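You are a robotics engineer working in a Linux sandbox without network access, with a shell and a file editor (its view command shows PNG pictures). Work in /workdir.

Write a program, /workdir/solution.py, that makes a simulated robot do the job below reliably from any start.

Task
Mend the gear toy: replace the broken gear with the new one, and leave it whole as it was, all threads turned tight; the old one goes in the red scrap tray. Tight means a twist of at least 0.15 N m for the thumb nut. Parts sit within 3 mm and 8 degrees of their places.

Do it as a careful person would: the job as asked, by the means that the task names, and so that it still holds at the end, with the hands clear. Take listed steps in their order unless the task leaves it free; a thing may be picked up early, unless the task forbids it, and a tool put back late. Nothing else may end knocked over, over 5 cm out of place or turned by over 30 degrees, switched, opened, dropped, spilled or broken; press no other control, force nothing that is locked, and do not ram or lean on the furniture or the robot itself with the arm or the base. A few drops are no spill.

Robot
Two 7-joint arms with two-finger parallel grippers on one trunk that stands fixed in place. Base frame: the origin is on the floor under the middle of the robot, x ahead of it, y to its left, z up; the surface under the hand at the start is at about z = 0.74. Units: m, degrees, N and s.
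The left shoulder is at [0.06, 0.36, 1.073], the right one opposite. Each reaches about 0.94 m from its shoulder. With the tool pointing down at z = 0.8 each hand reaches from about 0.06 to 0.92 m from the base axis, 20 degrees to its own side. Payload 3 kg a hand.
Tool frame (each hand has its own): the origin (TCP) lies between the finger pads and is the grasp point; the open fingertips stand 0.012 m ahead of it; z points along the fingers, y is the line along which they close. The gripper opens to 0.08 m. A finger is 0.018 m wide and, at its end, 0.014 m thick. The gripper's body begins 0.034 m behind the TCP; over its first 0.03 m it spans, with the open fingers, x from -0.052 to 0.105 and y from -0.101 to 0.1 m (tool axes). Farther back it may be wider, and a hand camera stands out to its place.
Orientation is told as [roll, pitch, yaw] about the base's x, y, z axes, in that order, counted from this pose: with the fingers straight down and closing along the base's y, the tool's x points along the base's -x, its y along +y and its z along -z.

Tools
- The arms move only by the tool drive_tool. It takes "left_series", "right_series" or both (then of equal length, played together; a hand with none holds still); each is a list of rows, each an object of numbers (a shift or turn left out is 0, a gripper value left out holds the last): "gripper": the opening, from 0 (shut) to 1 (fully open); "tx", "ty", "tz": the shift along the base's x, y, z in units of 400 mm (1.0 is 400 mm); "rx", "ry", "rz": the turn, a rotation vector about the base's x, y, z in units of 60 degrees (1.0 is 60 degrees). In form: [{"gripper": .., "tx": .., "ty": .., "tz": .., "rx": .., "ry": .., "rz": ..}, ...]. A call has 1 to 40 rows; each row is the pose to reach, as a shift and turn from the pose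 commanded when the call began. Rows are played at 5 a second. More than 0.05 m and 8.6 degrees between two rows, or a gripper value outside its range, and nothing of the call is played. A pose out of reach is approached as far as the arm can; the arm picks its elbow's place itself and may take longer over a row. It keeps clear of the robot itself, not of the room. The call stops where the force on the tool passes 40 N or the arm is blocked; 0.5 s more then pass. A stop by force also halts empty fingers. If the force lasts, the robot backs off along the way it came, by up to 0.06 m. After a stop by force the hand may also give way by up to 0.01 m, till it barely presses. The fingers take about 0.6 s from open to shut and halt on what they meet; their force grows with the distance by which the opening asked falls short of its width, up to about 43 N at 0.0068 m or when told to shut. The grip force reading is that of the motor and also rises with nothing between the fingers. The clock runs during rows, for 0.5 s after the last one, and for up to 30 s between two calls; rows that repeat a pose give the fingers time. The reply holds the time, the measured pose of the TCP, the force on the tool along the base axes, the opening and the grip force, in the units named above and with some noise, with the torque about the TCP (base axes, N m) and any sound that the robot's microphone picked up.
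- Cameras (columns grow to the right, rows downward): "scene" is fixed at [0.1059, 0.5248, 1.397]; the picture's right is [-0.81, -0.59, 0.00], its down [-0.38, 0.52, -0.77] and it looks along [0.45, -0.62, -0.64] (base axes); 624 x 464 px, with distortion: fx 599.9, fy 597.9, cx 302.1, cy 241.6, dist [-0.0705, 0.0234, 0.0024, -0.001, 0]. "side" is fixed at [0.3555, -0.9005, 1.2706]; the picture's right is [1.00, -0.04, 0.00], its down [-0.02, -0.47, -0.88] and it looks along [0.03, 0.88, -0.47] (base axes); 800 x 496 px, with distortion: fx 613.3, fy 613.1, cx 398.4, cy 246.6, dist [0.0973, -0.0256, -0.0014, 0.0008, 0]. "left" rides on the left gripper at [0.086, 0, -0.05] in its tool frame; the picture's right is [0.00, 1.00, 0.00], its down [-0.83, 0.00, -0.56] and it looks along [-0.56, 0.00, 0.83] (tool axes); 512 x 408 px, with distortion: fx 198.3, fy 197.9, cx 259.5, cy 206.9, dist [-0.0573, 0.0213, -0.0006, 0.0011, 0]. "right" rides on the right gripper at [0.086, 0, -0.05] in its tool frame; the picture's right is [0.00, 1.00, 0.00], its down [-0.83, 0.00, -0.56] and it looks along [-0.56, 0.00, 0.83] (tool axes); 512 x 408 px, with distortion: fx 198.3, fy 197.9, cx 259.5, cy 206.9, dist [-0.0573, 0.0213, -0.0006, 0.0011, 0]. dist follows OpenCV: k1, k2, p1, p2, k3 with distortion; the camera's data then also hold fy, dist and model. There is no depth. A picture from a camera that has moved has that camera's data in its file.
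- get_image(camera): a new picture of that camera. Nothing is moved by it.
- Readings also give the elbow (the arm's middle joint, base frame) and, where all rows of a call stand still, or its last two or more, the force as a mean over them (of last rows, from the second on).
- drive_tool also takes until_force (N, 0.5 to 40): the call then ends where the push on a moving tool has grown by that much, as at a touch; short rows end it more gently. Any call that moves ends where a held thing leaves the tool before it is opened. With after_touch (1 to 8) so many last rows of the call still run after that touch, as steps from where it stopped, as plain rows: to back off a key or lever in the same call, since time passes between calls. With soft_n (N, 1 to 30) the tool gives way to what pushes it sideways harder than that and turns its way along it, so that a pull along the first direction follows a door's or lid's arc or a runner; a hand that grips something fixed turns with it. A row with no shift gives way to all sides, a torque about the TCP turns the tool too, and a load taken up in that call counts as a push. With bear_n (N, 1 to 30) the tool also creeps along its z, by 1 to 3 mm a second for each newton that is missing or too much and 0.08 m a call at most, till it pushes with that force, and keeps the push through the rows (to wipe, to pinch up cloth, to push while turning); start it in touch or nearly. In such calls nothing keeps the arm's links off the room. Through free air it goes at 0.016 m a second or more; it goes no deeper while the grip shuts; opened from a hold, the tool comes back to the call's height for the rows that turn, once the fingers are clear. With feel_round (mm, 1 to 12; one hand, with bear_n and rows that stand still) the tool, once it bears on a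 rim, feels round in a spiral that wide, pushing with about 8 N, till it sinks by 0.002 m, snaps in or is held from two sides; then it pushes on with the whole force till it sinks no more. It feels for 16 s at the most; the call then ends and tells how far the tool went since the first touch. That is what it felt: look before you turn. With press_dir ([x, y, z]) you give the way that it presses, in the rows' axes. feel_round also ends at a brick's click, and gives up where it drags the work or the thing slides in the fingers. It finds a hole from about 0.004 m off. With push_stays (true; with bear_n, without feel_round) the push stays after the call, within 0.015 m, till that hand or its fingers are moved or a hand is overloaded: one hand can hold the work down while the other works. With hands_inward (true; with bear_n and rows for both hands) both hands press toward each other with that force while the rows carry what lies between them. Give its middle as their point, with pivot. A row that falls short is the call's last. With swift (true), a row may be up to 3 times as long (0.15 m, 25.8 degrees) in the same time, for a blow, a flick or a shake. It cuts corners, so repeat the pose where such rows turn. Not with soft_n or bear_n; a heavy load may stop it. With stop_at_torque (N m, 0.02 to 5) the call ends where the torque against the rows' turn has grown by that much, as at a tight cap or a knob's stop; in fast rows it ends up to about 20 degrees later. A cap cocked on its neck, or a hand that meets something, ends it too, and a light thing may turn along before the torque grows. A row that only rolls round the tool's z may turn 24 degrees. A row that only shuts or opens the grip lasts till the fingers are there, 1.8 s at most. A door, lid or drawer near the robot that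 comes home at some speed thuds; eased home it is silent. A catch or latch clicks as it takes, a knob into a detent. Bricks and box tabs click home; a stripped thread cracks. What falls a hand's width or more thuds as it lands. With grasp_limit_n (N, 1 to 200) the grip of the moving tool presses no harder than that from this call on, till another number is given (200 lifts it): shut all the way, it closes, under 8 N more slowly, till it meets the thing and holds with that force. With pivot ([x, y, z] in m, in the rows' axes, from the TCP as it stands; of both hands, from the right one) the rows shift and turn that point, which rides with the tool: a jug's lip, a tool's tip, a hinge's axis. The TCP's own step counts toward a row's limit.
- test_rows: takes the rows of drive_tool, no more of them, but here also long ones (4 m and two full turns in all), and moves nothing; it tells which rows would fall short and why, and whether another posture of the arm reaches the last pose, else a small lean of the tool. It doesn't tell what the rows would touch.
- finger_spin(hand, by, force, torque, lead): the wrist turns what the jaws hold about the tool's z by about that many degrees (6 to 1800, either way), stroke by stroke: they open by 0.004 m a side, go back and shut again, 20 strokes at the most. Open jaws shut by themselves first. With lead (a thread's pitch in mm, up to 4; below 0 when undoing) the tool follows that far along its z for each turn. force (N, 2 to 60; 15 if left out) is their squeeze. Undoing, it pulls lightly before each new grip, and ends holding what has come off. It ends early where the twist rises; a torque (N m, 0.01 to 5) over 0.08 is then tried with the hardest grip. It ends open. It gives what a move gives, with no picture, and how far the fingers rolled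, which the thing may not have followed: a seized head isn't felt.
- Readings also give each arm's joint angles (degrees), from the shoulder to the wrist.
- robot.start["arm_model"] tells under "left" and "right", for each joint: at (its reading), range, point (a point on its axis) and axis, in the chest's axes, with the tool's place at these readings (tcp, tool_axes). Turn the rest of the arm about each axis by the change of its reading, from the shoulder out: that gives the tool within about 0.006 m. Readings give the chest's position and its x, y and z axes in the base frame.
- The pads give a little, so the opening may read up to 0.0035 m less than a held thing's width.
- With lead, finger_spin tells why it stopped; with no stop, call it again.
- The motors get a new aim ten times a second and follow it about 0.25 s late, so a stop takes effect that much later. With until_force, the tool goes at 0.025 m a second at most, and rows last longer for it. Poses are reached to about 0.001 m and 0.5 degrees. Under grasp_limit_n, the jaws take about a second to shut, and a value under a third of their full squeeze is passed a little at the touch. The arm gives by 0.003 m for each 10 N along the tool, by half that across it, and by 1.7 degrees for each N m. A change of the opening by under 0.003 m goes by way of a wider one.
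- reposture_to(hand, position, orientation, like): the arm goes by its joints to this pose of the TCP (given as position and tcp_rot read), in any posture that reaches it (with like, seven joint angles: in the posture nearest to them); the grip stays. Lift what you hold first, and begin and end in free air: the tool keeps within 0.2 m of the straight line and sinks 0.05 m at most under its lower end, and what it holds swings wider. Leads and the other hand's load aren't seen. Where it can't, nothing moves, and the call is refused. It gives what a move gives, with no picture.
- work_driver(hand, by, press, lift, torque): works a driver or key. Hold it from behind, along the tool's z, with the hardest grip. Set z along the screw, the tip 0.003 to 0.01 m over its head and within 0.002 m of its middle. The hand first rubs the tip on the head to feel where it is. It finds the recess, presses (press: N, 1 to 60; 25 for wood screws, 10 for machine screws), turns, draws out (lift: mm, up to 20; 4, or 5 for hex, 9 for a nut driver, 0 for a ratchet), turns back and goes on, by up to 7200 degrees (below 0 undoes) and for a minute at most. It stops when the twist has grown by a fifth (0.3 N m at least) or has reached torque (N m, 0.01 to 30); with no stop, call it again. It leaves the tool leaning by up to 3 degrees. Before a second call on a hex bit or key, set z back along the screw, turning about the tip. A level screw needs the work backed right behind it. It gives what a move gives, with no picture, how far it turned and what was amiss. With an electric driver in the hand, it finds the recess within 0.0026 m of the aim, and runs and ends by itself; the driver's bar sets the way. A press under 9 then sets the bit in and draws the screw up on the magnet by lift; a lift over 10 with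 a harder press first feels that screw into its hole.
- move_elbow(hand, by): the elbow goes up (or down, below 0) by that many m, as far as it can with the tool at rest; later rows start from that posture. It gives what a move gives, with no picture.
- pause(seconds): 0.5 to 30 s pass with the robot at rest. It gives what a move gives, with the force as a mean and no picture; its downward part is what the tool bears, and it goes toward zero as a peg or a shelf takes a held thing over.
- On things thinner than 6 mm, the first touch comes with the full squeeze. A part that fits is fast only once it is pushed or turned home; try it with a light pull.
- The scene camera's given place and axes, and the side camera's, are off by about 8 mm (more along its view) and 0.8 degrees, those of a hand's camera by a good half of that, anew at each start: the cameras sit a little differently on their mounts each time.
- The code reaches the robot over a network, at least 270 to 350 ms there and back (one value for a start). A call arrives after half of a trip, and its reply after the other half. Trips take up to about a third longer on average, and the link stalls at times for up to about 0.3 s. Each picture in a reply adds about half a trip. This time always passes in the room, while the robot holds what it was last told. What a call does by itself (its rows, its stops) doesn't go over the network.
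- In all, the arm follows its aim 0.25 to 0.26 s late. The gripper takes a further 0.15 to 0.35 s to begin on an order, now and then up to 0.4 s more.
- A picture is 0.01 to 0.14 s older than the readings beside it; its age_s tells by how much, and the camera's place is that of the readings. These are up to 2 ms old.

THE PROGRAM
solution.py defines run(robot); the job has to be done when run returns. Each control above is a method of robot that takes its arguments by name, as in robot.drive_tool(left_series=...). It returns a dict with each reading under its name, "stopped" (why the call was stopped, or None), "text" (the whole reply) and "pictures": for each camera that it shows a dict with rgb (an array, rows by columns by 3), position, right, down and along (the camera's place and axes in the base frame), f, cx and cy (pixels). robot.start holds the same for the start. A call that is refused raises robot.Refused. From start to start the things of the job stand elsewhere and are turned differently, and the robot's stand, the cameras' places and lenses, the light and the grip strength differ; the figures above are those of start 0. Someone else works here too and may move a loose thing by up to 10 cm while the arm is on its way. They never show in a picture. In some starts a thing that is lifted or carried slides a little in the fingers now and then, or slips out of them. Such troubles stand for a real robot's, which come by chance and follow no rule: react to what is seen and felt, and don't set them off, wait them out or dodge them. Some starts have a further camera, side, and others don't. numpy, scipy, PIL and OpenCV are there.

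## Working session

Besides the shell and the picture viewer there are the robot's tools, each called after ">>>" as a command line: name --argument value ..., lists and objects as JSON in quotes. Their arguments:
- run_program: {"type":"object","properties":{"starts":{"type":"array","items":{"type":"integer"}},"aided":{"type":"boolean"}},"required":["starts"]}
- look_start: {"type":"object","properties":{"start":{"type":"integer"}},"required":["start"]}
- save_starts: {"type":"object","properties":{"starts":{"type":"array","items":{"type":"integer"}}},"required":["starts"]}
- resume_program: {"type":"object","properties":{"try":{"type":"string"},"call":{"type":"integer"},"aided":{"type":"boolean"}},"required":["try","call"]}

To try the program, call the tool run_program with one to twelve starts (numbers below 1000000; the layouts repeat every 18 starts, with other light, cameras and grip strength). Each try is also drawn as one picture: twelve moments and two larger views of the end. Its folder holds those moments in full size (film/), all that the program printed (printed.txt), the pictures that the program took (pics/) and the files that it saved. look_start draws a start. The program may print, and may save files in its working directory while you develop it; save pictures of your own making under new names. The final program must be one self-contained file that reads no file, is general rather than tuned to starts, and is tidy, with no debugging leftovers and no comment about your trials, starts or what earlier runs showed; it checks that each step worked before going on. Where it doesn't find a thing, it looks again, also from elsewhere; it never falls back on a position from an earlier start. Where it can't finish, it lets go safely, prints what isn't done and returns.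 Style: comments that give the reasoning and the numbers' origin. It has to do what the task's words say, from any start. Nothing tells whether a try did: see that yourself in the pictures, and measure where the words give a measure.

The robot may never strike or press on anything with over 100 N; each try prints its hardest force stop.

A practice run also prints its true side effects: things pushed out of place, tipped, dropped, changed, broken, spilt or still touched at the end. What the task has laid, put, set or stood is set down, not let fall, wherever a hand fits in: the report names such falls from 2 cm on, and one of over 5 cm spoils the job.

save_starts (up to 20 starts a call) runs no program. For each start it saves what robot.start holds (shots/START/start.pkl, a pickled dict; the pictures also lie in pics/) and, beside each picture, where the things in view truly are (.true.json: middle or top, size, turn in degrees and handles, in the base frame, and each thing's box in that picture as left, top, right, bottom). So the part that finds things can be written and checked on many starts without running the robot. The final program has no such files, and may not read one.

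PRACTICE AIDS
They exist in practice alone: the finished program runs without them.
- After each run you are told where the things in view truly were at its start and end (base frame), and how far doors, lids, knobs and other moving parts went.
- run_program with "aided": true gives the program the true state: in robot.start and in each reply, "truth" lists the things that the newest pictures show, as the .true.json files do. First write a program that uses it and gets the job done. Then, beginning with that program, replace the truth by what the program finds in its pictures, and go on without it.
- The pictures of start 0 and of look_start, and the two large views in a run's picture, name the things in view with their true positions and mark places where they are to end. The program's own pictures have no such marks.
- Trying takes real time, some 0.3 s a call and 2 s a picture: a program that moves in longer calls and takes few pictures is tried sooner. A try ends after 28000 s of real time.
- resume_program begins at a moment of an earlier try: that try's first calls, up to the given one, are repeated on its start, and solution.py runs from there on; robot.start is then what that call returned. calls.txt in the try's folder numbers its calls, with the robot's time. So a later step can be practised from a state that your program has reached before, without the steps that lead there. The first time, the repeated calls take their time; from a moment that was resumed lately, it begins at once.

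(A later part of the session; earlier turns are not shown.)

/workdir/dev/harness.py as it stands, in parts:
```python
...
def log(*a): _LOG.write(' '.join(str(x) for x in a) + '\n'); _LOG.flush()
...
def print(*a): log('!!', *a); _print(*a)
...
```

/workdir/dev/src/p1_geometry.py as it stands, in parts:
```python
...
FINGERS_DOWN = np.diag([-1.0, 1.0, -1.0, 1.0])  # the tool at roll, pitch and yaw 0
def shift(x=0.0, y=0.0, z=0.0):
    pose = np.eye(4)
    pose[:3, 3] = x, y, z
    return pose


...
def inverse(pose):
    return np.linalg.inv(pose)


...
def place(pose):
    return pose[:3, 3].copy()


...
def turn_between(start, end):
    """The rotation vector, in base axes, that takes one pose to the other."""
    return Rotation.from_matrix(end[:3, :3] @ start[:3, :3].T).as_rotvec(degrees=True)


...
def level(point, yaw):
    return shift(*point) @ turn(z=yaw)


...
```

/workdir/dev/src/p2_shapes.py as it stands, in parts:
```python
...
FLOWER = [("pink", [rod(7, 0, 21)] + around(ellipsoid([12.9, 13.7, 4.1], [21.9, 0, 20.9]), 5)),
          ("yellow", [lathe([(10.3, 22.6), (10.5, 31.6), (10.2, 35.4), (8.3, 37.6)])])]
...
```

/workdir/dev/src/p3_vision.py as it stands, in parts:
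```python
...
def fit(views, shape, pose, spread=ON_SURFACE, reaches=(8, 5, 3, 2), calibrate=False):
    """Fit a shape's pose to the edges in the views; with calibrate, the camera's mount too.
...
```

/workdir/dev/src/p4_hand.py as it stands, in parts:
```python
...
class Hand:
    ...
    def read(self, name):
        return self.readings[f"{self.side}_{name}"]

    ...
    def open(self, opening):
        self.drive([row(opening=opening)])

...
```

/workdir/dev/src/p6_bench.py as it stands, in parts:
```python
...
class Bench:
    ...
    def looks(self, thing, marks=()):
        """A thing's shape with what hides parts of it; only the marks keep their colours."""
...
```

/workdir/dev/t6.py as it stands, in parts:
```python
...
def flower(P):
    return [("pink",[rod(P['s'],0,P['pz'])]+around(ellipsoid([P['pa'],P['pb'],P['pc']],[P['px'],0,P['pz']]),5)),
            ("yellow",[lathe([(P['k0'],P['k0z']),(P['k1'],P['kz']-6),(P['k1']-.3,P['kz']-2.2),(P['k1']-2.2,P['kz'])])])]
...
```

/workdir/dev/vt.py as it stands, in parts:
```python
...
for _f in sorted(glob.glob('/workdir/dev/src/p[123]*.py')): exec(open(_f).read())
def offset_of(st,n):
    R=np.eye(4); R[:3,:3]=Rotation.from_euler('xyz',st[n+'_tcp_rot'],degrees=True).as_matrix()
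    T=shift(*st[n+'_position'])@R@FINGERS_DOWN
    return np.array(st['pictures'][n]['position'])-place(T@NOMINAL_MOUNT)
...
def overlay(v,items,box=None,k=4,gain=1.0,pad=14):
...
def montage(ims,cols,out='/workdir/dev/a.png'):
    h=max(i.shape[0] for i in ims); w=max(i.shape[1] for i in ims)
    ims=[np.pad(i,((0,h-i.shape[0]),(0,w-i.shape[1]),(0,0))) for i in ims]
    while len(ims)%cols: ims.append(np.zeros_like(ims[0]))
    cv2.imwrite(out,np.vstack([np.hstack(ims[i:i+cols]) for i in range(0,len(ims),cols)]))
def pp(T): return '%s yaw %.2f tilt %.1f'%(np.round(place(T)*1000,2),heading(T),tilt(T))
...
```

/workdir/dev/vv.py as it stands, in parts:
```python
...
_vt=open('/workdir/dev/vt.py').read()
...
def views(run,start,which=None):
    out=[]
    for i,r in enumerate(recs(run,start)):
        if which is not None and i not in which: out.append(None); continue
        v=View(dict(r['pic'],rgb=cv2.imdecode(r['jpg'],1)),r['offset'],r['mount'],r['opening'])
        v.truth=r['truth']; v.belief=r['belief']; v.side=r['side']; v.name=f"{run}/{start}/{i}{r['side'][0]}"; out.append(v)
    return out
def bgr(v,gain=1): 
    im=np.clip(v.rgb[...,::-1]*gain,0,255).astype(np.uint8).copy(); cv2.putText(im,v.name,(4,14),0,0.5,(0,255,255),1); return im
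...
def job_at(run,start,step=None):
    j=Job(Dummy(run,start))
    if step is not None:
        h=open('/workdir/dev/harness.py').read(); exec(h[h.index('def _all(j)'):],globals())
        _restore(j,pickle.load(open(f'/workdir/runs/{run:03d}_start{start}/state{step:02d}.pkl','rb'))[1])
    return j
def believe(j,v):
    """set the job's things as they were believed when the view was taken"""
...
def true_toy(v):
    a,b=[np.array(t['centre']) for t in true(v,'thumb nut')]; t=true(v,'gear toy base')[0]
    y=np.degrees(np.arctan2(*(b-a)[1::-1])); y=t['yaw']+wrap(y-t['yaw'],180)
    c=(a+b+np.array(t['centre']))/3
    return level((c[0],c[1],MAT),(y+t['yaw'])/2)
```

```bash
cd /workdir; cat > dev/t1.py <<'EOF'
exec(open('/workdir/dev/vv.py').read())
V=views(35,1,[0,1,9,10]); j=job_at(35,1,1)
m=np.dstack([j.table.mat*120,j.table.free*120,j.table.area*120]).astype(np.uint8)[::-1,::-1]
believe(j,V[10])
montage([bgr(V[0]),bgr(V[1]),m,overlay(V[10],[(FLOWER,j.flower.pose)],k=400)],4)
EOF
python3 dev/t1.py; for s in 15; do sed -n 26,200p runs/035_start$s/log.txt | cut -c1-215; done
```

```text
   recognise new gear True (493.4 -235.0 749.0 y2.5 t0.0)TRUE [0.494, -0.236] y116.0 t0 z[0.749, 0.769]
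== 1 pull off the flower wheel call 20 real 39 cpu 9
#21 52s l x10 [0.3812, -0.0482, 0.8911] [-0.1, 0.3, -90.0] w 0.0801 F [-0.8, -0.1, 0.2] Tz -0.01 j [8, 133, -36]  
#22 pic8 left
   measure toy True share 0.96 (380.4 -88.8 749.0 y-89.4 t0.0) change (-0.8 -0.3 0.0 y0.2 t0.0) TRUE [0.38, -0.089] y-90.0 t0 z[0.749, 0.805]
#23 57s l x10 [0.3805, -0.0475, 0.8767] [0.0, -32.1, -89.1] w 0.0001 F [0.0, -0.4, -0.1] Tz 0.02 j [37, 140, -111]  
#24 59s l x7 [0.3805, -0.0469, 0.8503] [-0.2, -32.1, -89.6] w 0.0001 F [0.0, 0.1, 0.2] Tz 0.06 j [38, 137, -119] {'until_force': 6} 
#25 60s l x2 [0.3796, -0.0467, 0.8468] [0.2, -31.8, -89.3] w 0.0001 F [-0.5, -0.2, 0.3] Tz 0.03 j [38, 137, -120] {'until_force': 6} 
#26 62s l x2 [0.3796, -0.0467, 0.8431] [-0.2, -32.2, -89.1] w 0.0001 F [0.5, 0.3, -0.3] Tz -0.01 j [38, 136, -122] {'until_force': 6} 
#27 64s l x6 [0.3801, -0.0469, 0.8382] [-0.2, -32.2, -89.1] w 0.0001 F [-0.8, -0.2, -0.3] Tz -0.01 j [38, 136, -124] {'until_force': 3} ["stopped in row 5 (left hand): the force on the tool changed by as much as was
#28 65s l x5 [0.3801, -0.0468, 0.8381] [0.1, -32.4, -89.4] w 0.0001 F [-1.1, 0.25, 18.12] Tz 0.01 j [38, 136, -125] {'bear_n': 20, 'push_stays': True} 
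#29 70s r x16 [0.4619, -0.3027, 0.9309] [0.1, -18.0, 63.1] w 0.0365 F [0.3, 0.4, -0.4] Tz -0.02 j [-17, 159, -80]  
#30 73s r x9 [0.3804, -0.1309, 0.884] [0.1, -17.9, 90.6] w 0.0365 F [0.7, -0.3, 0.6] Tz 0.01 j [-34, 161, -91]  
#31 pic9 right
   measure flower wheel True share 0.85 (380.5 -135.1 797.0 y-73.7 t0.0) change (4.1 -1.5 0.0 y0.7 t0.0) TRUE [0.381, -0.133] y-75.0 t0 z[0.797, 0.835]
#32 77s r x9 [0.38, -0.1339, 0.8478] [0.1, -17.9, 90.6] w 0.0365 F [-0.7, -0.3, 0.0] Tz 0.02 j [-98, 161, -88] {'until_force': 6} 
#33 79s r x3 [0.3813, -0.1357, 0.842] [-0.2, -18.3, 90.7] w 0.0365 F [0.2, -0.4, -0.4] Tz 0.01 j [-103, 162, -88] {'until_force': 6} 
#34 80s r x2 [0.3801, -0.1355, 0.8392] [0.1, -17.8, 90.6] w 0.0365 F [-0.2, -0.6, 0.3] Tz 0.01 j [-106, 162, -87] {'until_force': 6} 
#35 81s r x2 [0.381, -0.1349, 0.8383] [0.1, -17.9, 90.6] w 0.0365 F [-0.6, 0.0, -0.7] Tz 0.0 j [-107, 161, -87] {'until_force': 6} 
#36 83s r x2 [0.3809, -0.1352, 0.8383] [-0.2, -18.2, 90.7] w 0.0197 F [-0.09, -0.19, -0.21] Tz 0.01 j [-106, 162, -87] {'grasp_limit_n': 200} 
#37 86s r x9 [0.3808, -0.135, 0.8729] [-0.2, -18.3, 90.7] w 0.0197 F [-0.5, -0.4, -0.5] Tz 0.01 j [-68, 162, -85]  ['heard: pop']
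#38 87s l x3 [0.3786, -0.0246, 0.9063] [-0.2, -32.2, -89.1] w 0.0001 F [0.3, -1.1, -0.6] Tz 0.01 j [37, 144, -106]  
#39 99s l x17 [0.4745, 0.2874, 0.928] [0.2, 0.0, -49.3] w 0.0001 F [-1.2, 0.0, 0.4] Tz 0.0 j [30, 152, -45]  
#40 103s r x16 [0.4662, -0.3358, 0.8105] [-0.1, -18.0, 90.4] w 0.0197 F [-0.3, 0.6, -1.0] Tz 0.0 j [-125, 154, -100]  
#41 pic10 right
   hold flower wheel share 0.61 in tool [12.   0.5 40.1] was [12.8  0.  39.3] turned [-0.  -1.5  0.6] (465.8 -334.9 768.7 y-74.6 t1.3) TRUE [0.467, -0.334] y-75.0 t0 z[0.769, 0.808]
#42 105s r x4 [0.4639, -0.3347, 0.7963] [-0.3, -16.8, 91.4] w 0.0197 F [-0.1, 0.4, -0.1] Tz 0.0 j [-131, 154, -98] {'until_force': 3} 
#43 107s r x12 [0.4647, -0.3339, 0.7905] [-0.2, -16.7, 91.4] w 0.0197 F [-0.1, -1.1, -0.1] Tz 0.05 j [-133, 153, -97] {'until_force': 2} ["stopped in row 5 (right hand): the force on the tool changed by as much as w
#44 109s r x1 [0.4643, -0.3342, 0.7905] [-0.2, -16.7, 91.4] w 0.0354 F [0.0, 0.01, 0.06] Tz 0.04 j [-133, 153, -98]  
#45 110s r x4 [0.4646, -0.335, 0.8361] [-0.2, -16.7, 91.4] w 0.0354 F [0.4, 0.1, 0.1] Tz 0.01 j [-114, 155, -101]  
#46 pic11 right
   measure flower wheel True share 0.92 (463.8 -335.4 749.0 y-73.5 t0.0) change (1.3 -0.9 0.0 y0.1 t0.0) TRUE [0.465, -0.334] y-74.0 t0 z[0.749, 0.787]
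== 2 pull off the crank call 46 real 107 cpu 17
#47 116s r x21 [0.3811, -0.1296, 0.8898] [0.0, 0.0, 90.5] w 0.0798 F [0.7, 0.1, 0.2] Tz 0.0 j [-33, 157, -50]  
#48 pic12 right
   measure toy True share 0.81 (380.3 -89.8 749.0 y-89.4 t0.0) change (1.0 -0.1 0.0 y-0.0 t0.0) TRUE [0.38, -0.089] y-90.0 t0 z[0.749, 0.805]
#49 119s r x9 [0.3788, -0.1323, 0.8488] [-0.2, -32.3, 90.6] w 0.0181 F [-0.3, 0.5, 0.2] Tz -0.01 j [-94, 160, -123]  
#50 121s r x7 [0.3813, -0.1311, 0.8209] [0.1, -31.8, 90.3] w 0.0181 F [-0.2, -0.2, 0.0] Tz -0.03 j [-105, 158, -125] {'until_force': 6} 
#51 123s r x2 [0.3809, -0.132, 0.8178] [0.1, -31.8, 90.8] w 0.0181 F [0.1, 0.0, 0.0] Tz -0.01 j [-106, 158, -125] {'until_force': 6} 
#52 124s r x2 [0.3806, -0.132, 0.8139] [-0.2, -32.2, 90.5] w 0.0181 F [0.0, 1.0, 0.0] Tz -0.02 j [-106, 158, -126] {'until_force': 6} 
#53 126s r x6 [0.3805, -0.1323, 0.8091] [-0.2, -32.2, 90.5] w 0.0181 F [0.6, -0.1, -0.3] Tz 0.0 j [-107, 158, -127] {'until_force': 3} ["stopped in row 4 (right hand): the force on the tool changed by as much as was
#54 127s r x5 [0.3808, -0.1323, 0.8089] [-0.1, -32.2, 90.5] w 0.0182 F [-3.08, -2.26, 19.05] Tz -0.03 j [-108, 158, -126] {'bear_n': 20, 'push_stays': True} 
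#55 132s l x19 [0.3784, -0.048, 0.8619] [0.1, -17.8, -74.6] w 0.0371 F [0.3, 0.2, 0.0] Tz -0.02 j [31, 144, -26]  
#56 pic13 left
   measure crank False share 0.38 (379.0 -43.7 797.0 y-73.4 t0.0) change (-4.2 0.2 0.0 y1.0 t0.0) TRUE [0.383, -0.058] y-74.0 t0 z[0.797, 0.841]
!! Trying again: the toy isn't where it was.
#57 134s l x1 [0.3782, -0.0479, 0.862] [0.1, -17.8, -74.6] w 0.0451 F [-0.14, -0.13, 0.11] Tz 0.01 j [31, 144, -26]  
#58 135s l x2 [0.3781, -0.0477, 0.8793] [0.1, -17.8, -74.6] w 0.0451 F [0.0, -0.5, 0.7] Tz -0.01 j [35, 145, -28]  
#59 141s r x1 [0.381, -0.1325, 0.809] [-0.1, -32.3, 90.6] w 0.0192 F [-1.13, 0.19, 19.42] Tz 0.27 j [-108, 158, -126]  
#60 143s r x5 [0.3801, -0.1326, 0.8726] [-0.1, -31.9, 90.5] w 0.0192 F [1.0, -1.0, -3.9] Tz 0.01 j [-80, 161, -117]  
#61 148s l x19 [0.4801, 0.323, 0.9294] [0.0, -0.2, -27.3] w 0.0451 F [0.6, 0.2, -0.2] Tz -0.02 j [31, 151, -28]  
#62 154s r x21 [0.3801, -0.0886, 1.0197] [0.0, 14.8, 0.3] w 0.0196 F [-0.2, -0.3, -4.1] Tz 0.04 j [1, 138, 32]  
#63 pic14 right
   recognise toy False 
#64 160s r x10 [0.474, -0.2874, 1.0201] [-0.1, 0.1, -30.2] w 0.0194 F [1.1, -0.1, -4.6] Tz -0.02 j [-8, 146, 43]  
#65 165s l x19 [0.419, 0.1604, 1.0203] [0.0, 15.0, -0.2] w 0.0801 F [0.3, -0.1, 0.0] Tz 0.02 j [46, 138, 12]  
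#66 pic15 left
#67 171s r x8 [0.4203, -0.3201, 1.0194] [0.1, 14.9, 0.0] w 0.0193 F [0.2, 0.2, -4.7] Tz 0.02 j [-17, 146, 10]  
#68 pic16 right
   recognise toy False 
#69 176s l x8 [0.5419, 0.0496, 1.0202] [-0.1, 15.0, 0.0] w 0.0801 F [0.6, 0.4, 0.6] Tz 0.0 j [52, 105, 39]  
#70 pic17 left
#71 181s r x14 [0.5411, -0.4505, 1.0219] [0.1, 15.0, -0.1] w 0.0193 F [-0.2, -0.3, -4.8] Tz 0.0 j [-26, 122, -9]  
#72 pic18 right
   recognise toy False 
#73 188s l x18 [0.4086, 0.3496, 1.02] [0.0, 15.1, 0.2] w 0.0801 F [0.1, 0.2, 0.2] Tz 0.0 j [34, 147, -11]  
#74 pic19 left
#75 194s r x20 [0.3984, -0.1508, 1.017] [-0.4, 15.0, 0.0] w 0.0193 F [0.6, 0.8, -4.3] Tz -0.01 j [-7, 141, 26]  
#76 pic20 right
   recognise toy False 
!! Trying again: the toy is nowhere to be seen.
#77 201s r x7 [0.3806, -0.09, 1.0207] [0.2, 15.1, 0.1] w 0.0193 F [-0.1, 0.5, -4.5] Tz 0.02 j [-2, 138, 32]  
#78 pic21 right
   recognise toy False 
#79 207s r x10 [0.474, -0.2857, 1.0217] [0.2, -0.1, -30.2] w 0.0192 F [0.6, -0.1, -3.9] Tz 0.05 j [-13, 146, 44]  
#80 214s l x14 [0.4203, 0.1593, 1.0207] [0.0, 15.1, -0.1] w 0.0801 F [-0.7, 0.2, 0.4] Tz -0.02 j [50, 137, 11]  
#81 pic22 left
#82 217s r x9 [0.4191, -0.3208, 1.02] [0.3, 14.7, 0.0] w 0.0194 F [0.1, 0.1, -4.0] Tz -0.01 j [-22, 146, 12]  
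#83 pic23 right
   recognise toy False 
#84 223s l x9 [0.5404, 0.0507, 1.0214] [0.1, 14.8, 0.1] w 0.0801 F [-1.1, 0.2, -0.1] Tz -0.02 j [56, 106, 41]  
#85 pic24 left
#86 232s r x14 [0.5404, -0.4497, 1.0204] [0.1, 15.1, 0.2] w 0.0235 F [0.2, 0.0, -4.2] Tz 0.0 j [-31, 122, -9]  
#87 pic25 right
   recognise toy False 
#88 241s l x18 [0.4103, 0.3511, 1.0172] [-0.3, 15.2, -0.3] w 0.0801 F [-0.1, 0.3, 0.2] Tz 0.01 j [38, 147, -13]  
#89 pic26 left
#90 251s r x21 [0.4008, -0.1496, 1.0207] [-0.3, 14.8, -0.1] w 0.0235 F [-0.6, 0.0, -4.6] Tz 0.0 j [-11, 140, 28]  
#91 pic27 right
   recognise toy False 
!! Trying again: the toy is nowhere to be seen.
#92 257s r x7 [0.3787, -0.0896, 1.0202] [0.0, 15.0, -0.1] w 0.0235 F [-0.1, -0.6, -5.1] Tz -0.03 j [-6, 138, 33]  
#93 pic28 right
   recognise toy False 
#94 264s r x10 [0.4742, -0.2865, 1.021] [0.0, 0.0, -30.3] w 0.0235 F [0.2, -0.8, -3.8] Tz 0.0 j [-17, 146, 46]  
#95 276s l x15 [0.419, 0.1593, 1.0213] [0.2, 14.9, 0.1] w 0.0801 F [0.2, 0.6, 0.1] Tz 0.0 j [56, 137, 9]  
#96 pic29 left
#97 280s r x9 [0.4207, -0.3204, 1.0199] [0.4, 15.0, 0.2] w 0.0235 F [-0.4, -0.5, -4.5] Tz 0.0 j [-25, 145, 12]  
#98 pic30 right
   recognise toy False 
#99 287s l x9 [0.5404, 0.0486, 1.0196] [0.2, 15.1, 0.2] w 0.0801 F [-0.2, 0.0, -0.5] Tz 0.01 j [60, 105, 43]  
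#100 pic31 left
#101 293s r x14 [0.5401, -0.45, 1.0181] [0.1, 15.2, -0.1] w 0.0235 F [0.3, 0.4, -3.9] Tz -0.01 j [-34, 122, -9]  
#102 pic32 right
   recognise toy False 
#103 302s l x18 [0.4102, 0.3497, 1.0206] [-0.4, 14.9, -0.6] w 0.0801 F [0.4, 0.8, -0.3] Tz -0.02 j [43, 147, -17]  
#104 pic33 left
#105 308s r x21 [0.3992, -0.1509, 1.0188] [0.0, 15.1, 0.1] w 0.0235 F [0.4, -0.3, -4.0] Tz 0.01 j [-14, 141, 28]  
#106 pic34 right
   recognise toy False 
!! Trying again: the toy is nowhere to be seen.
```

View /workdir/dev/a.png

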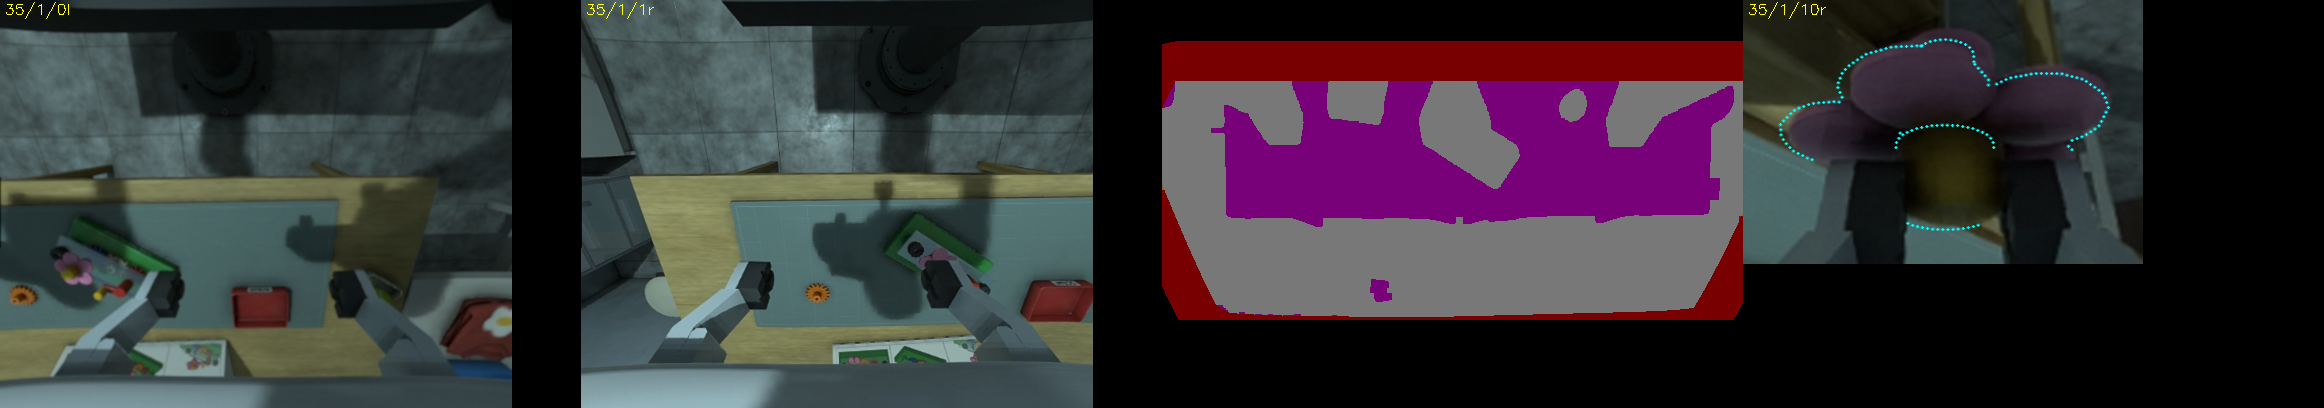

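```bash
cd /workdir; cat > dev/t1.py <<'EOF'
exec(open('/workdir/dev/vv.py').read())
import re
ims=[]
for s in (15,1,11,4):
    L=open(f'runs/035_start{s}/log.txt').read().split('\n'); V=views(35,s,range(14)); j=job_at(35,s,1)
    last={}; out=[]
    for l in L:
        m=re.match(r'#\d+ \d+s (.) x\d+ (\[.*?\]) (\[.*?\])',l)
        if m: last[m[1]]=(eval(m[2]),eval(m[3]))
        m=re.match(r'#\d+ pic(\d+) (.)',l)
        if m and int(m[1])<14:
            v=V[int(m[1])]; p,r=last[m[2]]; T=shift(*p); T[:3,:3]=Rotation.from_euler('xyz',r,degrees=True).as_matrix(); T=T@FINGERS_DOWN
            out.append(np.r_[(place(v.tool)-place(T))*1000,turn_between(T,v.tool)])
    print(s,'tool-readings mean',np.round(np.mean(out,0),2),'max',np.round(np.abs(out).max(0),2))
    for i in (8,9,12,13):
        v=V[i]
        if s==1 and i>9: continue
        believe(j,v); T=true_toy(v)
        p,sh=fit([v],j.looks(j.toy),T); q,s2=fit([v],j.looks(j.toy),T,(30,30,10,0,0,30))
        print('  ',v.name,'toy',pp(inverse(T)@p),round(sh,2),'| free z',pp(inverse(T)@q))
        if i in (9,13):
            part=j.flower if i==9 else j.crank
            P=T@level(place(part.seat),15); p,sh=fit([v],part.shape,P,(5,5,5,0,0,30)); print('       ',part.name,pp(inverse(P)@p),round(sh,2))
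            if s in (15,4): ims.append(overlay(v,[(part.shape,P)],k=480,gain=1.3))
montage(ims,4)
EOF
python3 dev/t1.py
```

```text
15 tool-readings mean [ 0.1   0.03 -0.04  0.01 -0.03  0.09] max [0.66 0.36 1.1  0.1  0.09 0.16]
   35/15/8l toy [-0.22  0.04  0.  ] yaw 0.42 tilt 0.0 0.95 | free z [-0.32 -0.08  0.63] yaw 0.39 tilt 0.0
   35/15/9r toy [ 2.3 -0.1  0. ] yaw 0.66 tilt 0.0 0.81 | free z [ 2.06 -0.09 -1.16] yaw 0.48 tilt 0.0
        flower wheel [ 3.47 -0.96 -0.5 ] yaw 0.94 tilt 0.0 0.91
   35/15/12r toy [ 0.78 -0.07  0.  ] yaw 0.39 tilt 0.0 0.81 | free z [ 0.86 -0.14  0.64] yaw 0.48 tilt 0.0
   35/15/13l toy [-1.97 -0.07  0.  ] yaw 0.06 tilt 0.0 0.63 | free z [-1.37 -0.47 -2.61] yaw 0.11 tilt 0.0
        crank [-1.3  -0.4  -2.56] yaw 0.19 tilt 0.0 0.63
1 tool-readings mean [-0.   -0.06  0.   -0.    0.03  0.04] max [0.97 0.5  0.47 0.09 0.1  0.11]
   35/1/8l toy [-0.19  0.76  0.  ] yaw -0.01 tilt 0.0 0.77 | free z [-0.28  0.73  1.  ] yaw 0.02 tilt 0.0
   35/1/9r toy [ 1.52 -0.62  0.  ] yaw 0.19 tilt 0.0 0.75 | free z [ 1.34 -0.66 -0.77] yaw 0.17 tilt 0.0
        flower wheel [ 1.93 -2.03 -0.98] yaw 0.73 tilt 0.0 0.88
11 tool-readings mean [ 0.09  0.17 -0.04  0.07 -0.08  0.01] max [0.44 0.56 1.12 0.15 0.18 0.11]
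   35/11/8r toy [-3.53  8.6   0.  ] yaw -0.36 tilt 0.0 0.56 | free z [-2.73  8.04 -7.08] yaw -0.27 tilt 0.0
   35/11/9r toy [-2.89 -4.68  0.  ] yaw -1.19 tilt 0.0 0.44 | free z [-6.06 -6.98 -7.85] yaw -1.14 tilt 0.0
        flower wheel [-5.6  -5.74 -9.85] yaw -0.06 tilt 0.0 0.88
   35/11/12l toy [-1.61 -0.97  0.  ] yaw -0.01 tilt 0.0 0.3 | free z [ 0.33 -1.19 -4.85] yaw -0.05 tilt 0.0
   35/11/13l toy [1.05 1.43 0.  ] yaw 0.91 tilt 0.0 0.49 | free z [-2.36  2.45 -4.55] yaw 0.89 tilt 0.0
        crank [-2.21  3.13 -6.89] yaw 1.78 tilt 0.0 0.78
4 tool-readings mean [ 0.05  0.3  -0.1   0.08  0.04  0.01] max [0.66 1.05 0.65 0.14 0.13 0.08]
   35/4/8l toy [ 0.38 -0.2   0.  ] yaw 0.34 tilt 0.0 0.93 | free z [ 0.43 -0.21 -0.32] yaw 0.34 tilt 0.0
   35/4/9r toy [-0.89  1.03  0.  ] yaw -0.26 tilt 0.0 0.89 | free z [-0.74  0.92  0.67] yaw -0.28 tilt 0.0
        flower wheel [ 2.04  0.21 -0.02] yaw -0.15 tilt 0.0 0.91
   35/4/12r toy [0.15 0.82 0.  ] yaw -0.23 tilt 0.0 0.94 | free z [0.27 0.7  1.  ] yaw -0.27 tilt 0.0
   35/4/13l toy [-1.38  0.25  0.  ] yaw 0.52 tilt 0.0 0.56 | free z [-0.85 -0.06 -1.95] yaw 0.52 tilt 0.0
        crank [ 0.1  -0.63 -2.36] yaw -0.61 tilt 0.0 0.37
```

View /workdir/dev/a.png

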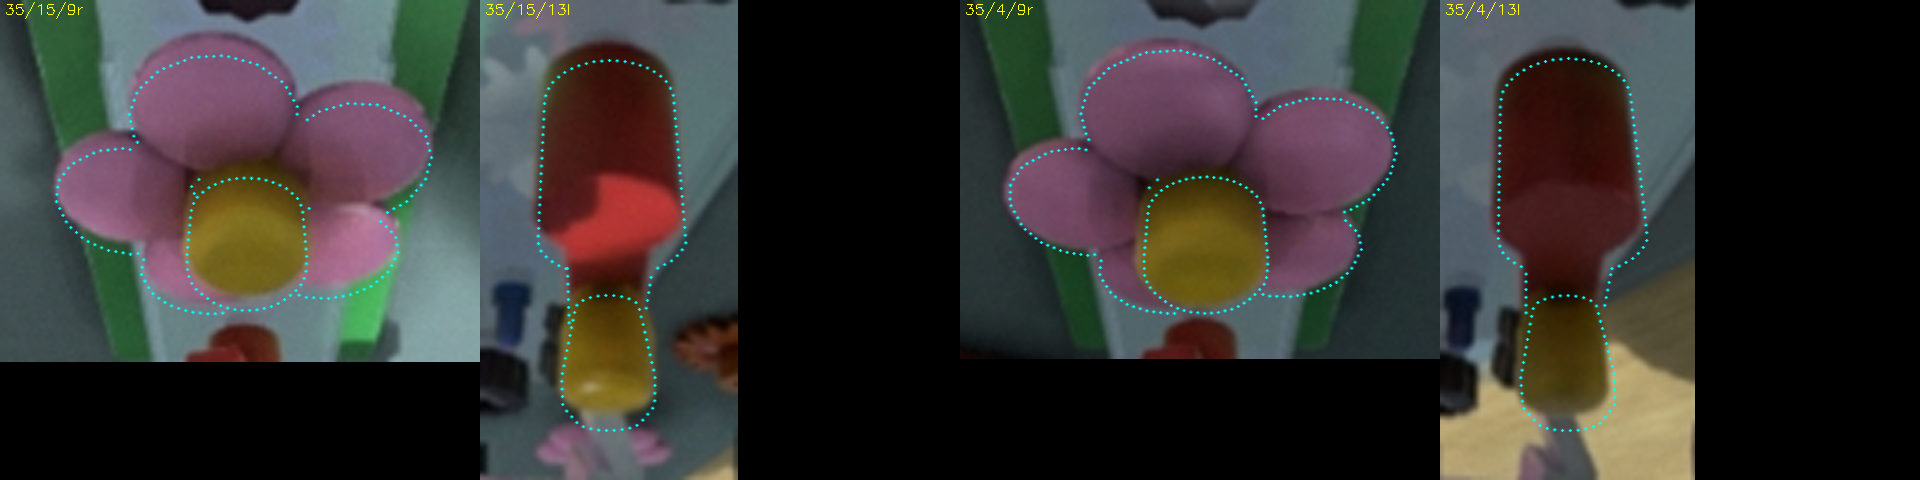

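```bash
cd /workdir; for s in 11 4; do sed -n 1,32p runs/035_start$s/log.txt | grep -v "pic" | cut -c1-170; done; cat > dev/t1.py <<'EOF'
exec(open('/workdir/dev/vv.py').read())
for s in range(18):
    st=pickle.load(open(f'shots/{s}/start.pkl','rb')); print(s,[np.round(offset_of(st,n)*1000,1).tolist() for n in ('left','right')],end=' | ')
V=views(35,11,range(8)); j=job_at(35,11,1); T=true_toy(V[2])
for v in V: v.mount=j.hands[v.side=='right'].mount
montage([overlay(v,[(j.looks(j.toy),T)],box=(0,0,512,360),k=1) for v in V],4)
EOF
python3 dev/t1.py
```

```text
== 0 find the things call 0 real 0 cpu 1
#1 4s l x15 [0.4196, 0.1571, 1.0206] [0.0, 14.9, 0.1] w 0.08 F [0.4, -0.5, 0.3] Tz 0.01 j [5, 138, 22]  
#3 9s r x17 [0.4185, -0.3206, 1.0203] [0.3, 15.0, 0.2] w 0.0797 F [0.5, -0.2, -0.8] Tz -0.01 j [22, 146, -2]  
   recognise toy True (368.2 -255.7 749.0 y-84.0 t0.0)TRUE [0.369, -0.26] y-83.0 t0 z[0.749, 0.805]
#5 17s r x12 [0.3926, -0.2483, 0.9373] [-0.3, -0.1, 63.5] w 0.0797 F [-0.1, 0.9, -0.1] Tz -0.03 j [18, 164, -52]  
#7 20s r x10 [0.3762, -0.2098, 0.9001] [0.1, -0.1, -174.7] w 0.0797 F [0.0, 0.1, 0.0] Tz -0.01 j [-1, 165, -159]  
#9 23s r x7 [0.3926, -0.2481, 0.9003] [0.0, 0.0, 40.1] w 0.0797 F [-0.1, 0.0, -0.4] Tz 0.01 j [20, 165, -29]  
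#10 26s r x8 [0.4021, -0.2878, 0.8892] [-0.1, 0.3, -58.3] w 0.0797 F [-0.1, 1.3, -0.1] Tz 0.03 j [35, 165, 58]  
!! Trying again: the toy isn't where it was.
#12 30s r x14 [0.3921, -0.2492, 1.0204] [0.2, 15.1, 0.0] w 0.0797 F [1.2, -1.0, 0.5] Tz 0.0 j [17, 148, 8]  
   recognise toy True (373.3 -267.6 749.0 y-83.3 t0.0)TRUE [0.369, -0.26] y-83.0 t0 z[0.749, 0.805]
#14 36s l x5 [0.4197, 0.1636, 1.0201] [0.1, 15.0, 0.1] w 0.08 F [-0.4, -0.2, 0.6] Tz 0.02 j [4, 138, 22]  
#16 38s r x7 [0.4208, -0.3203, 1.0191] [0.1, 14.8, -0.1] w 0.0797 F [-0.4, 0.5, 0.3] Tz 0.01 j [12, 145, 1]  
   recognise toy True (369.9 -267.9 749.0 y-82.9 t0.0)TRUE [0.369, -0.26] y-83.0 t0 z[0.749, 0.805]
#18 46s r x12 [0.3942, -0.2597, 0.9382] [0.0, 0.2, 61.7] w 0.0797 F [0.6, -0.2, 0.7] Tz -0.03 j [8, 164, -48]  
#20 50s r x10 [0.3828, -0.2209, 0.9004] [-0.1, -0.2, -176.7] w 0.0797 F [-0.5, 0.4, -0.5] Tz 0.01 j [-13, 164, -156]  
#22 53s r x9 [0.3962, -0.2609, 0.9006] [-0.1, -0.2, 37.8] w 0.0797 F [-0.2, 0.0, -1.5] Tz -0.01 j [7, 165, -24]  
#23 56s r x10 [0.4049, -0.3029, 0.8893] [-0.2, 0.1, -60.3] w 0.0797 F [-0.2, -0.2, -0.1] Tz 0.03 j [22, 165, 62]  
   mount [  2.25  -1.18 -10.03  -0.13   0.48   0.3 ] (369.7 -259.6 749.0 y-83.3 t0.0) TRUE [0.369, -0.26] y-83.0 t0 z[0.749, 0.805]
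#25 60s r x14 [0.3301, -0.6823, 0.9293] [0.0, 0.0, -119.8] w 0.0797 F [0.2, 0.0, 0.1] Tz -0.03 j [-5, 152, 71]  
#26 67s l x26 [0.3689, -0.2595, 0.9391] [-0.1, 0.0, -108.4] w 0.08 F [0.4, -0.4, 1.4] Tz -0.01 j [20, 91, -37]  
== 0 find the things call 0 real 0 cpu 1
#1 3s l x11 [0.4181, 0.16, 1.0207] [-0.2, 14.9, -0.1] w 0.0796 F [0.4, 0.2, -0.3] Tz -0.02 j [6, 138, 22]  
#3 7s r x9 [0.4191, -0.3222, 1.0211] [-0.1, 14.9, 0.2] w 0.08 F [0.3, -0.3, -1.0] Tz 0.03 j [1, 146, 4]  
   recognise toy True (452.8 -49.7 749.0 y-64.4 t0.0)TRUE [0.454, -0.054] y-65.0 t0 z[0.749, 0.805]
#5 14s l x10 [0.4802, 0.3955, 1.0195] [-0.2, 0.2, 34.4] w 0.0796 F [0.3, -0.2, 0.4] Tz -0.02 j [-6, 146, 31]  
#6 19s r x20 [0.4532, -0.0475, 0.936] [0.3, 0.2, 82.9] w 0.08 F [0.1, 0.5, -0.3] Tz -0.01 j [12, 136, -44]  
#8 23s r x10 [0.4355, -0.0164, 0.9029] [-0.1, 0.0, -157.0] w 0.08 F [-0.4, 0.3, 0.4] Tz 0.0 j [19, 136, -157]  
#10 26s r x7 [0.4555, -0.0499, 0.8998] [-0.2, -0.3, 59.5] w 0.08 F [0.5, -0.8, 0.7] Tz 0.01 j [7, 137, -20]  
#11 28s r x8 [0.4716, -0.0856, 0.887] [-0.2, 0.0, -36.6] w 0.08 F [-0.7, -0.2, 0.3] Tz 0.02 j [-2, 138, 70]  
   mount [-0.42 -2.05  7.55 -0.19  0.05  0.44] (453.9 -53.3 749.0 y-65.1 t0.0) TRUE [0.454, -0.054] y-65.0 t0 z[0.749, 0.805]
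#13 34s r x17 [0.4542, -0.5011, 0.9295] [-0.2, -0.2, -89.9] w 0.08 F [0.2, -0.5, 0.6] Tz 0.01 j [-32, 152, 77]  
#14 40s l x24 [0.453, -0.0488, 0.9383] [0.1, -0.2, -91.6] w 0.0796 F [0.0, 0.0, -0.5] Tz -0.02 j [16, 123, -42]  
#16 43s l x10 [0.4378, -0.0192, 0.9003] [0.2, -0.1, 155.0] w 0.0796 F [-0.5, -0.8, -0.1] Tz 0.0 j [24, 130, -154]  
#18 46s l x7 [0.4563, -0.0547, 0.9002] [-0.3, -0.1, -67.8] w 0.0796 F [0.2, 1.2, 0.1] Tz -0.04 j [6, 122, -20]  
#19 49s l x8 [0.4728, -0.09, 0.8911] [0.0, 0.1, 22.6] w 0.0796 F [0.0, -0.1, -1.3] Tz 0.02 j [-7, 114, 67]  
   mount [-5.53 -0.99  0.75 -0.51  0.02 -0.05] (453.8 -53.5 749.0 y-64.8 t0.0) TRUE [0.454, -0.054] y-65.0 t0 z[0.749, 0.805]
   recognise scrap tray True (489.7 172.5 749.0 y91.0 t0.0)TRUE [0.49, 0.168] y-90.0 t0 z[0.749, 0.773]
   recognise new gear True (394.5 -240.9 749.0 y-2.4 t0.0)TRUE [0.397, -0.242] y35.0 t0 z[0.749, 0.769]
== 1 pull off the flower wheel call 20 real 39 cpu 9
#21 54s l x9 [0.4347, -0.0155, 0.8878] [-0.1, 0.0, -64.8] w 0.0796 F [-0.4, 0.9, 0.2] Tz 0.02 j [4, 131, -19]  
   measure toy True share 0.93 (454.3 -54.4 749.0 y-64.6 t0.0) change (1.1 0.0 0.0 y0.1 t0.0) TRUE [0.454, -0.054] y-65.0 t0 z[0.749, 0.805]
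#23 58s l x10 [0.4356, -0.0164, 0.878] [0.2, -32.0, -64.9] w 0.0 F [0.7, 0.5, -0.4] Tz 0.0 j [58, 143, -76]  
#24 60s l x7 [0.4375, -0.0173, 0.8496] [0.1, -32.0, -64.9] w 0.0 F [-0.3, -0.8, -0.1] Tz -0.01 j [58, 140, -82] {'until_force': 6} Traceback (most recent call last):
  File "/workdir/dev/t1.py", line 3, in <module>
    st=pickle.load(open(f'shots/{s}/start.pkl','rb')); print(s,[np.round(offset_of(st,n)*1000,1).tolist() for n in ('left','right')],end=' | ')
                                                                         ^^^^^^^^^
NameError: name 'offset_of' is not defined
```

View /workdir/dev/a.png

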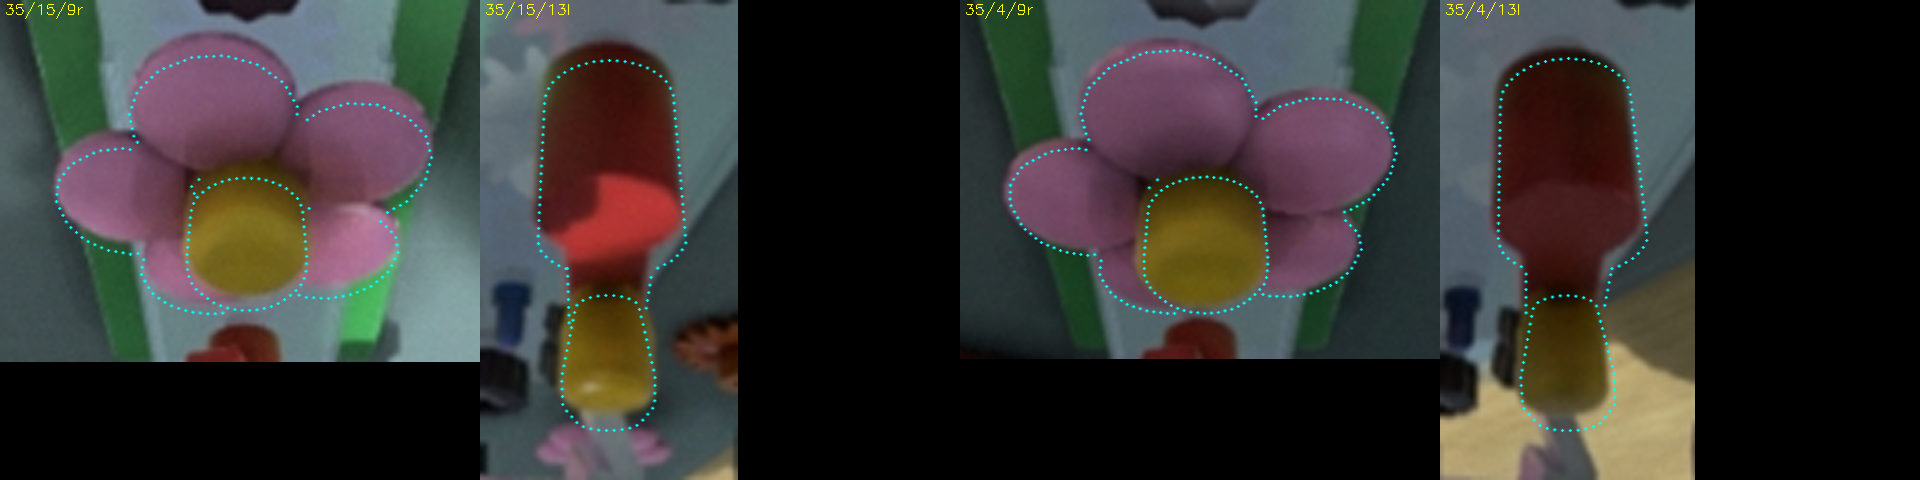

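```bash
cd /workdir; cat >> dev/vv.py <<'EOF'
exec(_vt[_vt.index('def offset_of'):_vt.index('ST15=')])
EOF
sed -i 's/V=views(35,11,range(8))/V=views(35,11,range(14))[2:]/; s/for v in V\],4)/for v in V if v.name.split("\/")[2] in ("2r","3r","4r","8r","9r","10r","11l","12l")],4)/' dev/t1.py; python3 dev/t1.py
```

```text
0 [[0.5, -0.5, 0.6], [-0.7, 1.0, -0.1]] | 1 [[-0.2, 0.9, 0.5], [-0.5, -0.9, 0.2]] | 2 [[-0.6, 0.3, 0.6], [-0.1, -0.9, 0.0]] | 3 [[0.1, 0.7, 0.6], [-1.3, -0.8, -0.2]] | 4 [[-0.4, -0.5, 0.3], [0.5, 0.0, 0.4]] | 5 [[0.5, -1.0, 0.5], [-0.5, 1.6, 0.3]] | 6 [[0.6, 0.3, 0.8], [-1.6, -0.6, -0.2]] | 7 [[0.4, 0.8, 0.5], [-1.0, -0.8, -0.1]] | 8 [[-0.1, -0.8, 0.7], [0.0, 0.9, 0.3]] | 9 [[-0.1, -0.8, 0.4], [0.6, 0.8, 0.2]] | 10 [[-1.3, -0.2, 0.6], [1.1, -0.4, 0.0]] | 11 [[-1.0, 0.1, 0.7], [0.8, -0.8, 0.2]] | 12 [[-0.2, 0.7, 0.6], [-0.5, -0.8, 0.0]] | 13 [[0.8, 0.7, 0.5], [-0.7, -0.1, 0.0]] | 14 [[-0.8, -0.8, 0.6], [1.1, 0.4, 0.2]] | 15 [[-0.8, -0.8, 0.6], [1.1, 0.6, 0.2]] | 16 [[0.6, -0.6, 0.7], [-0.8, 1.4, 0.5]] | 17 [[-0.9, -0.4, 0.7], [1.2, 0.1, 0.2]] | Traceback (most recent call last):
  File "/workdir/dev/t1.py", line 5, in <module>
    for v in V: v.mount=j.hands[v.side=='right'].mount
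                                ^^^^^^
AttributeError: 'NoneType' object has no attribute 'side'
```

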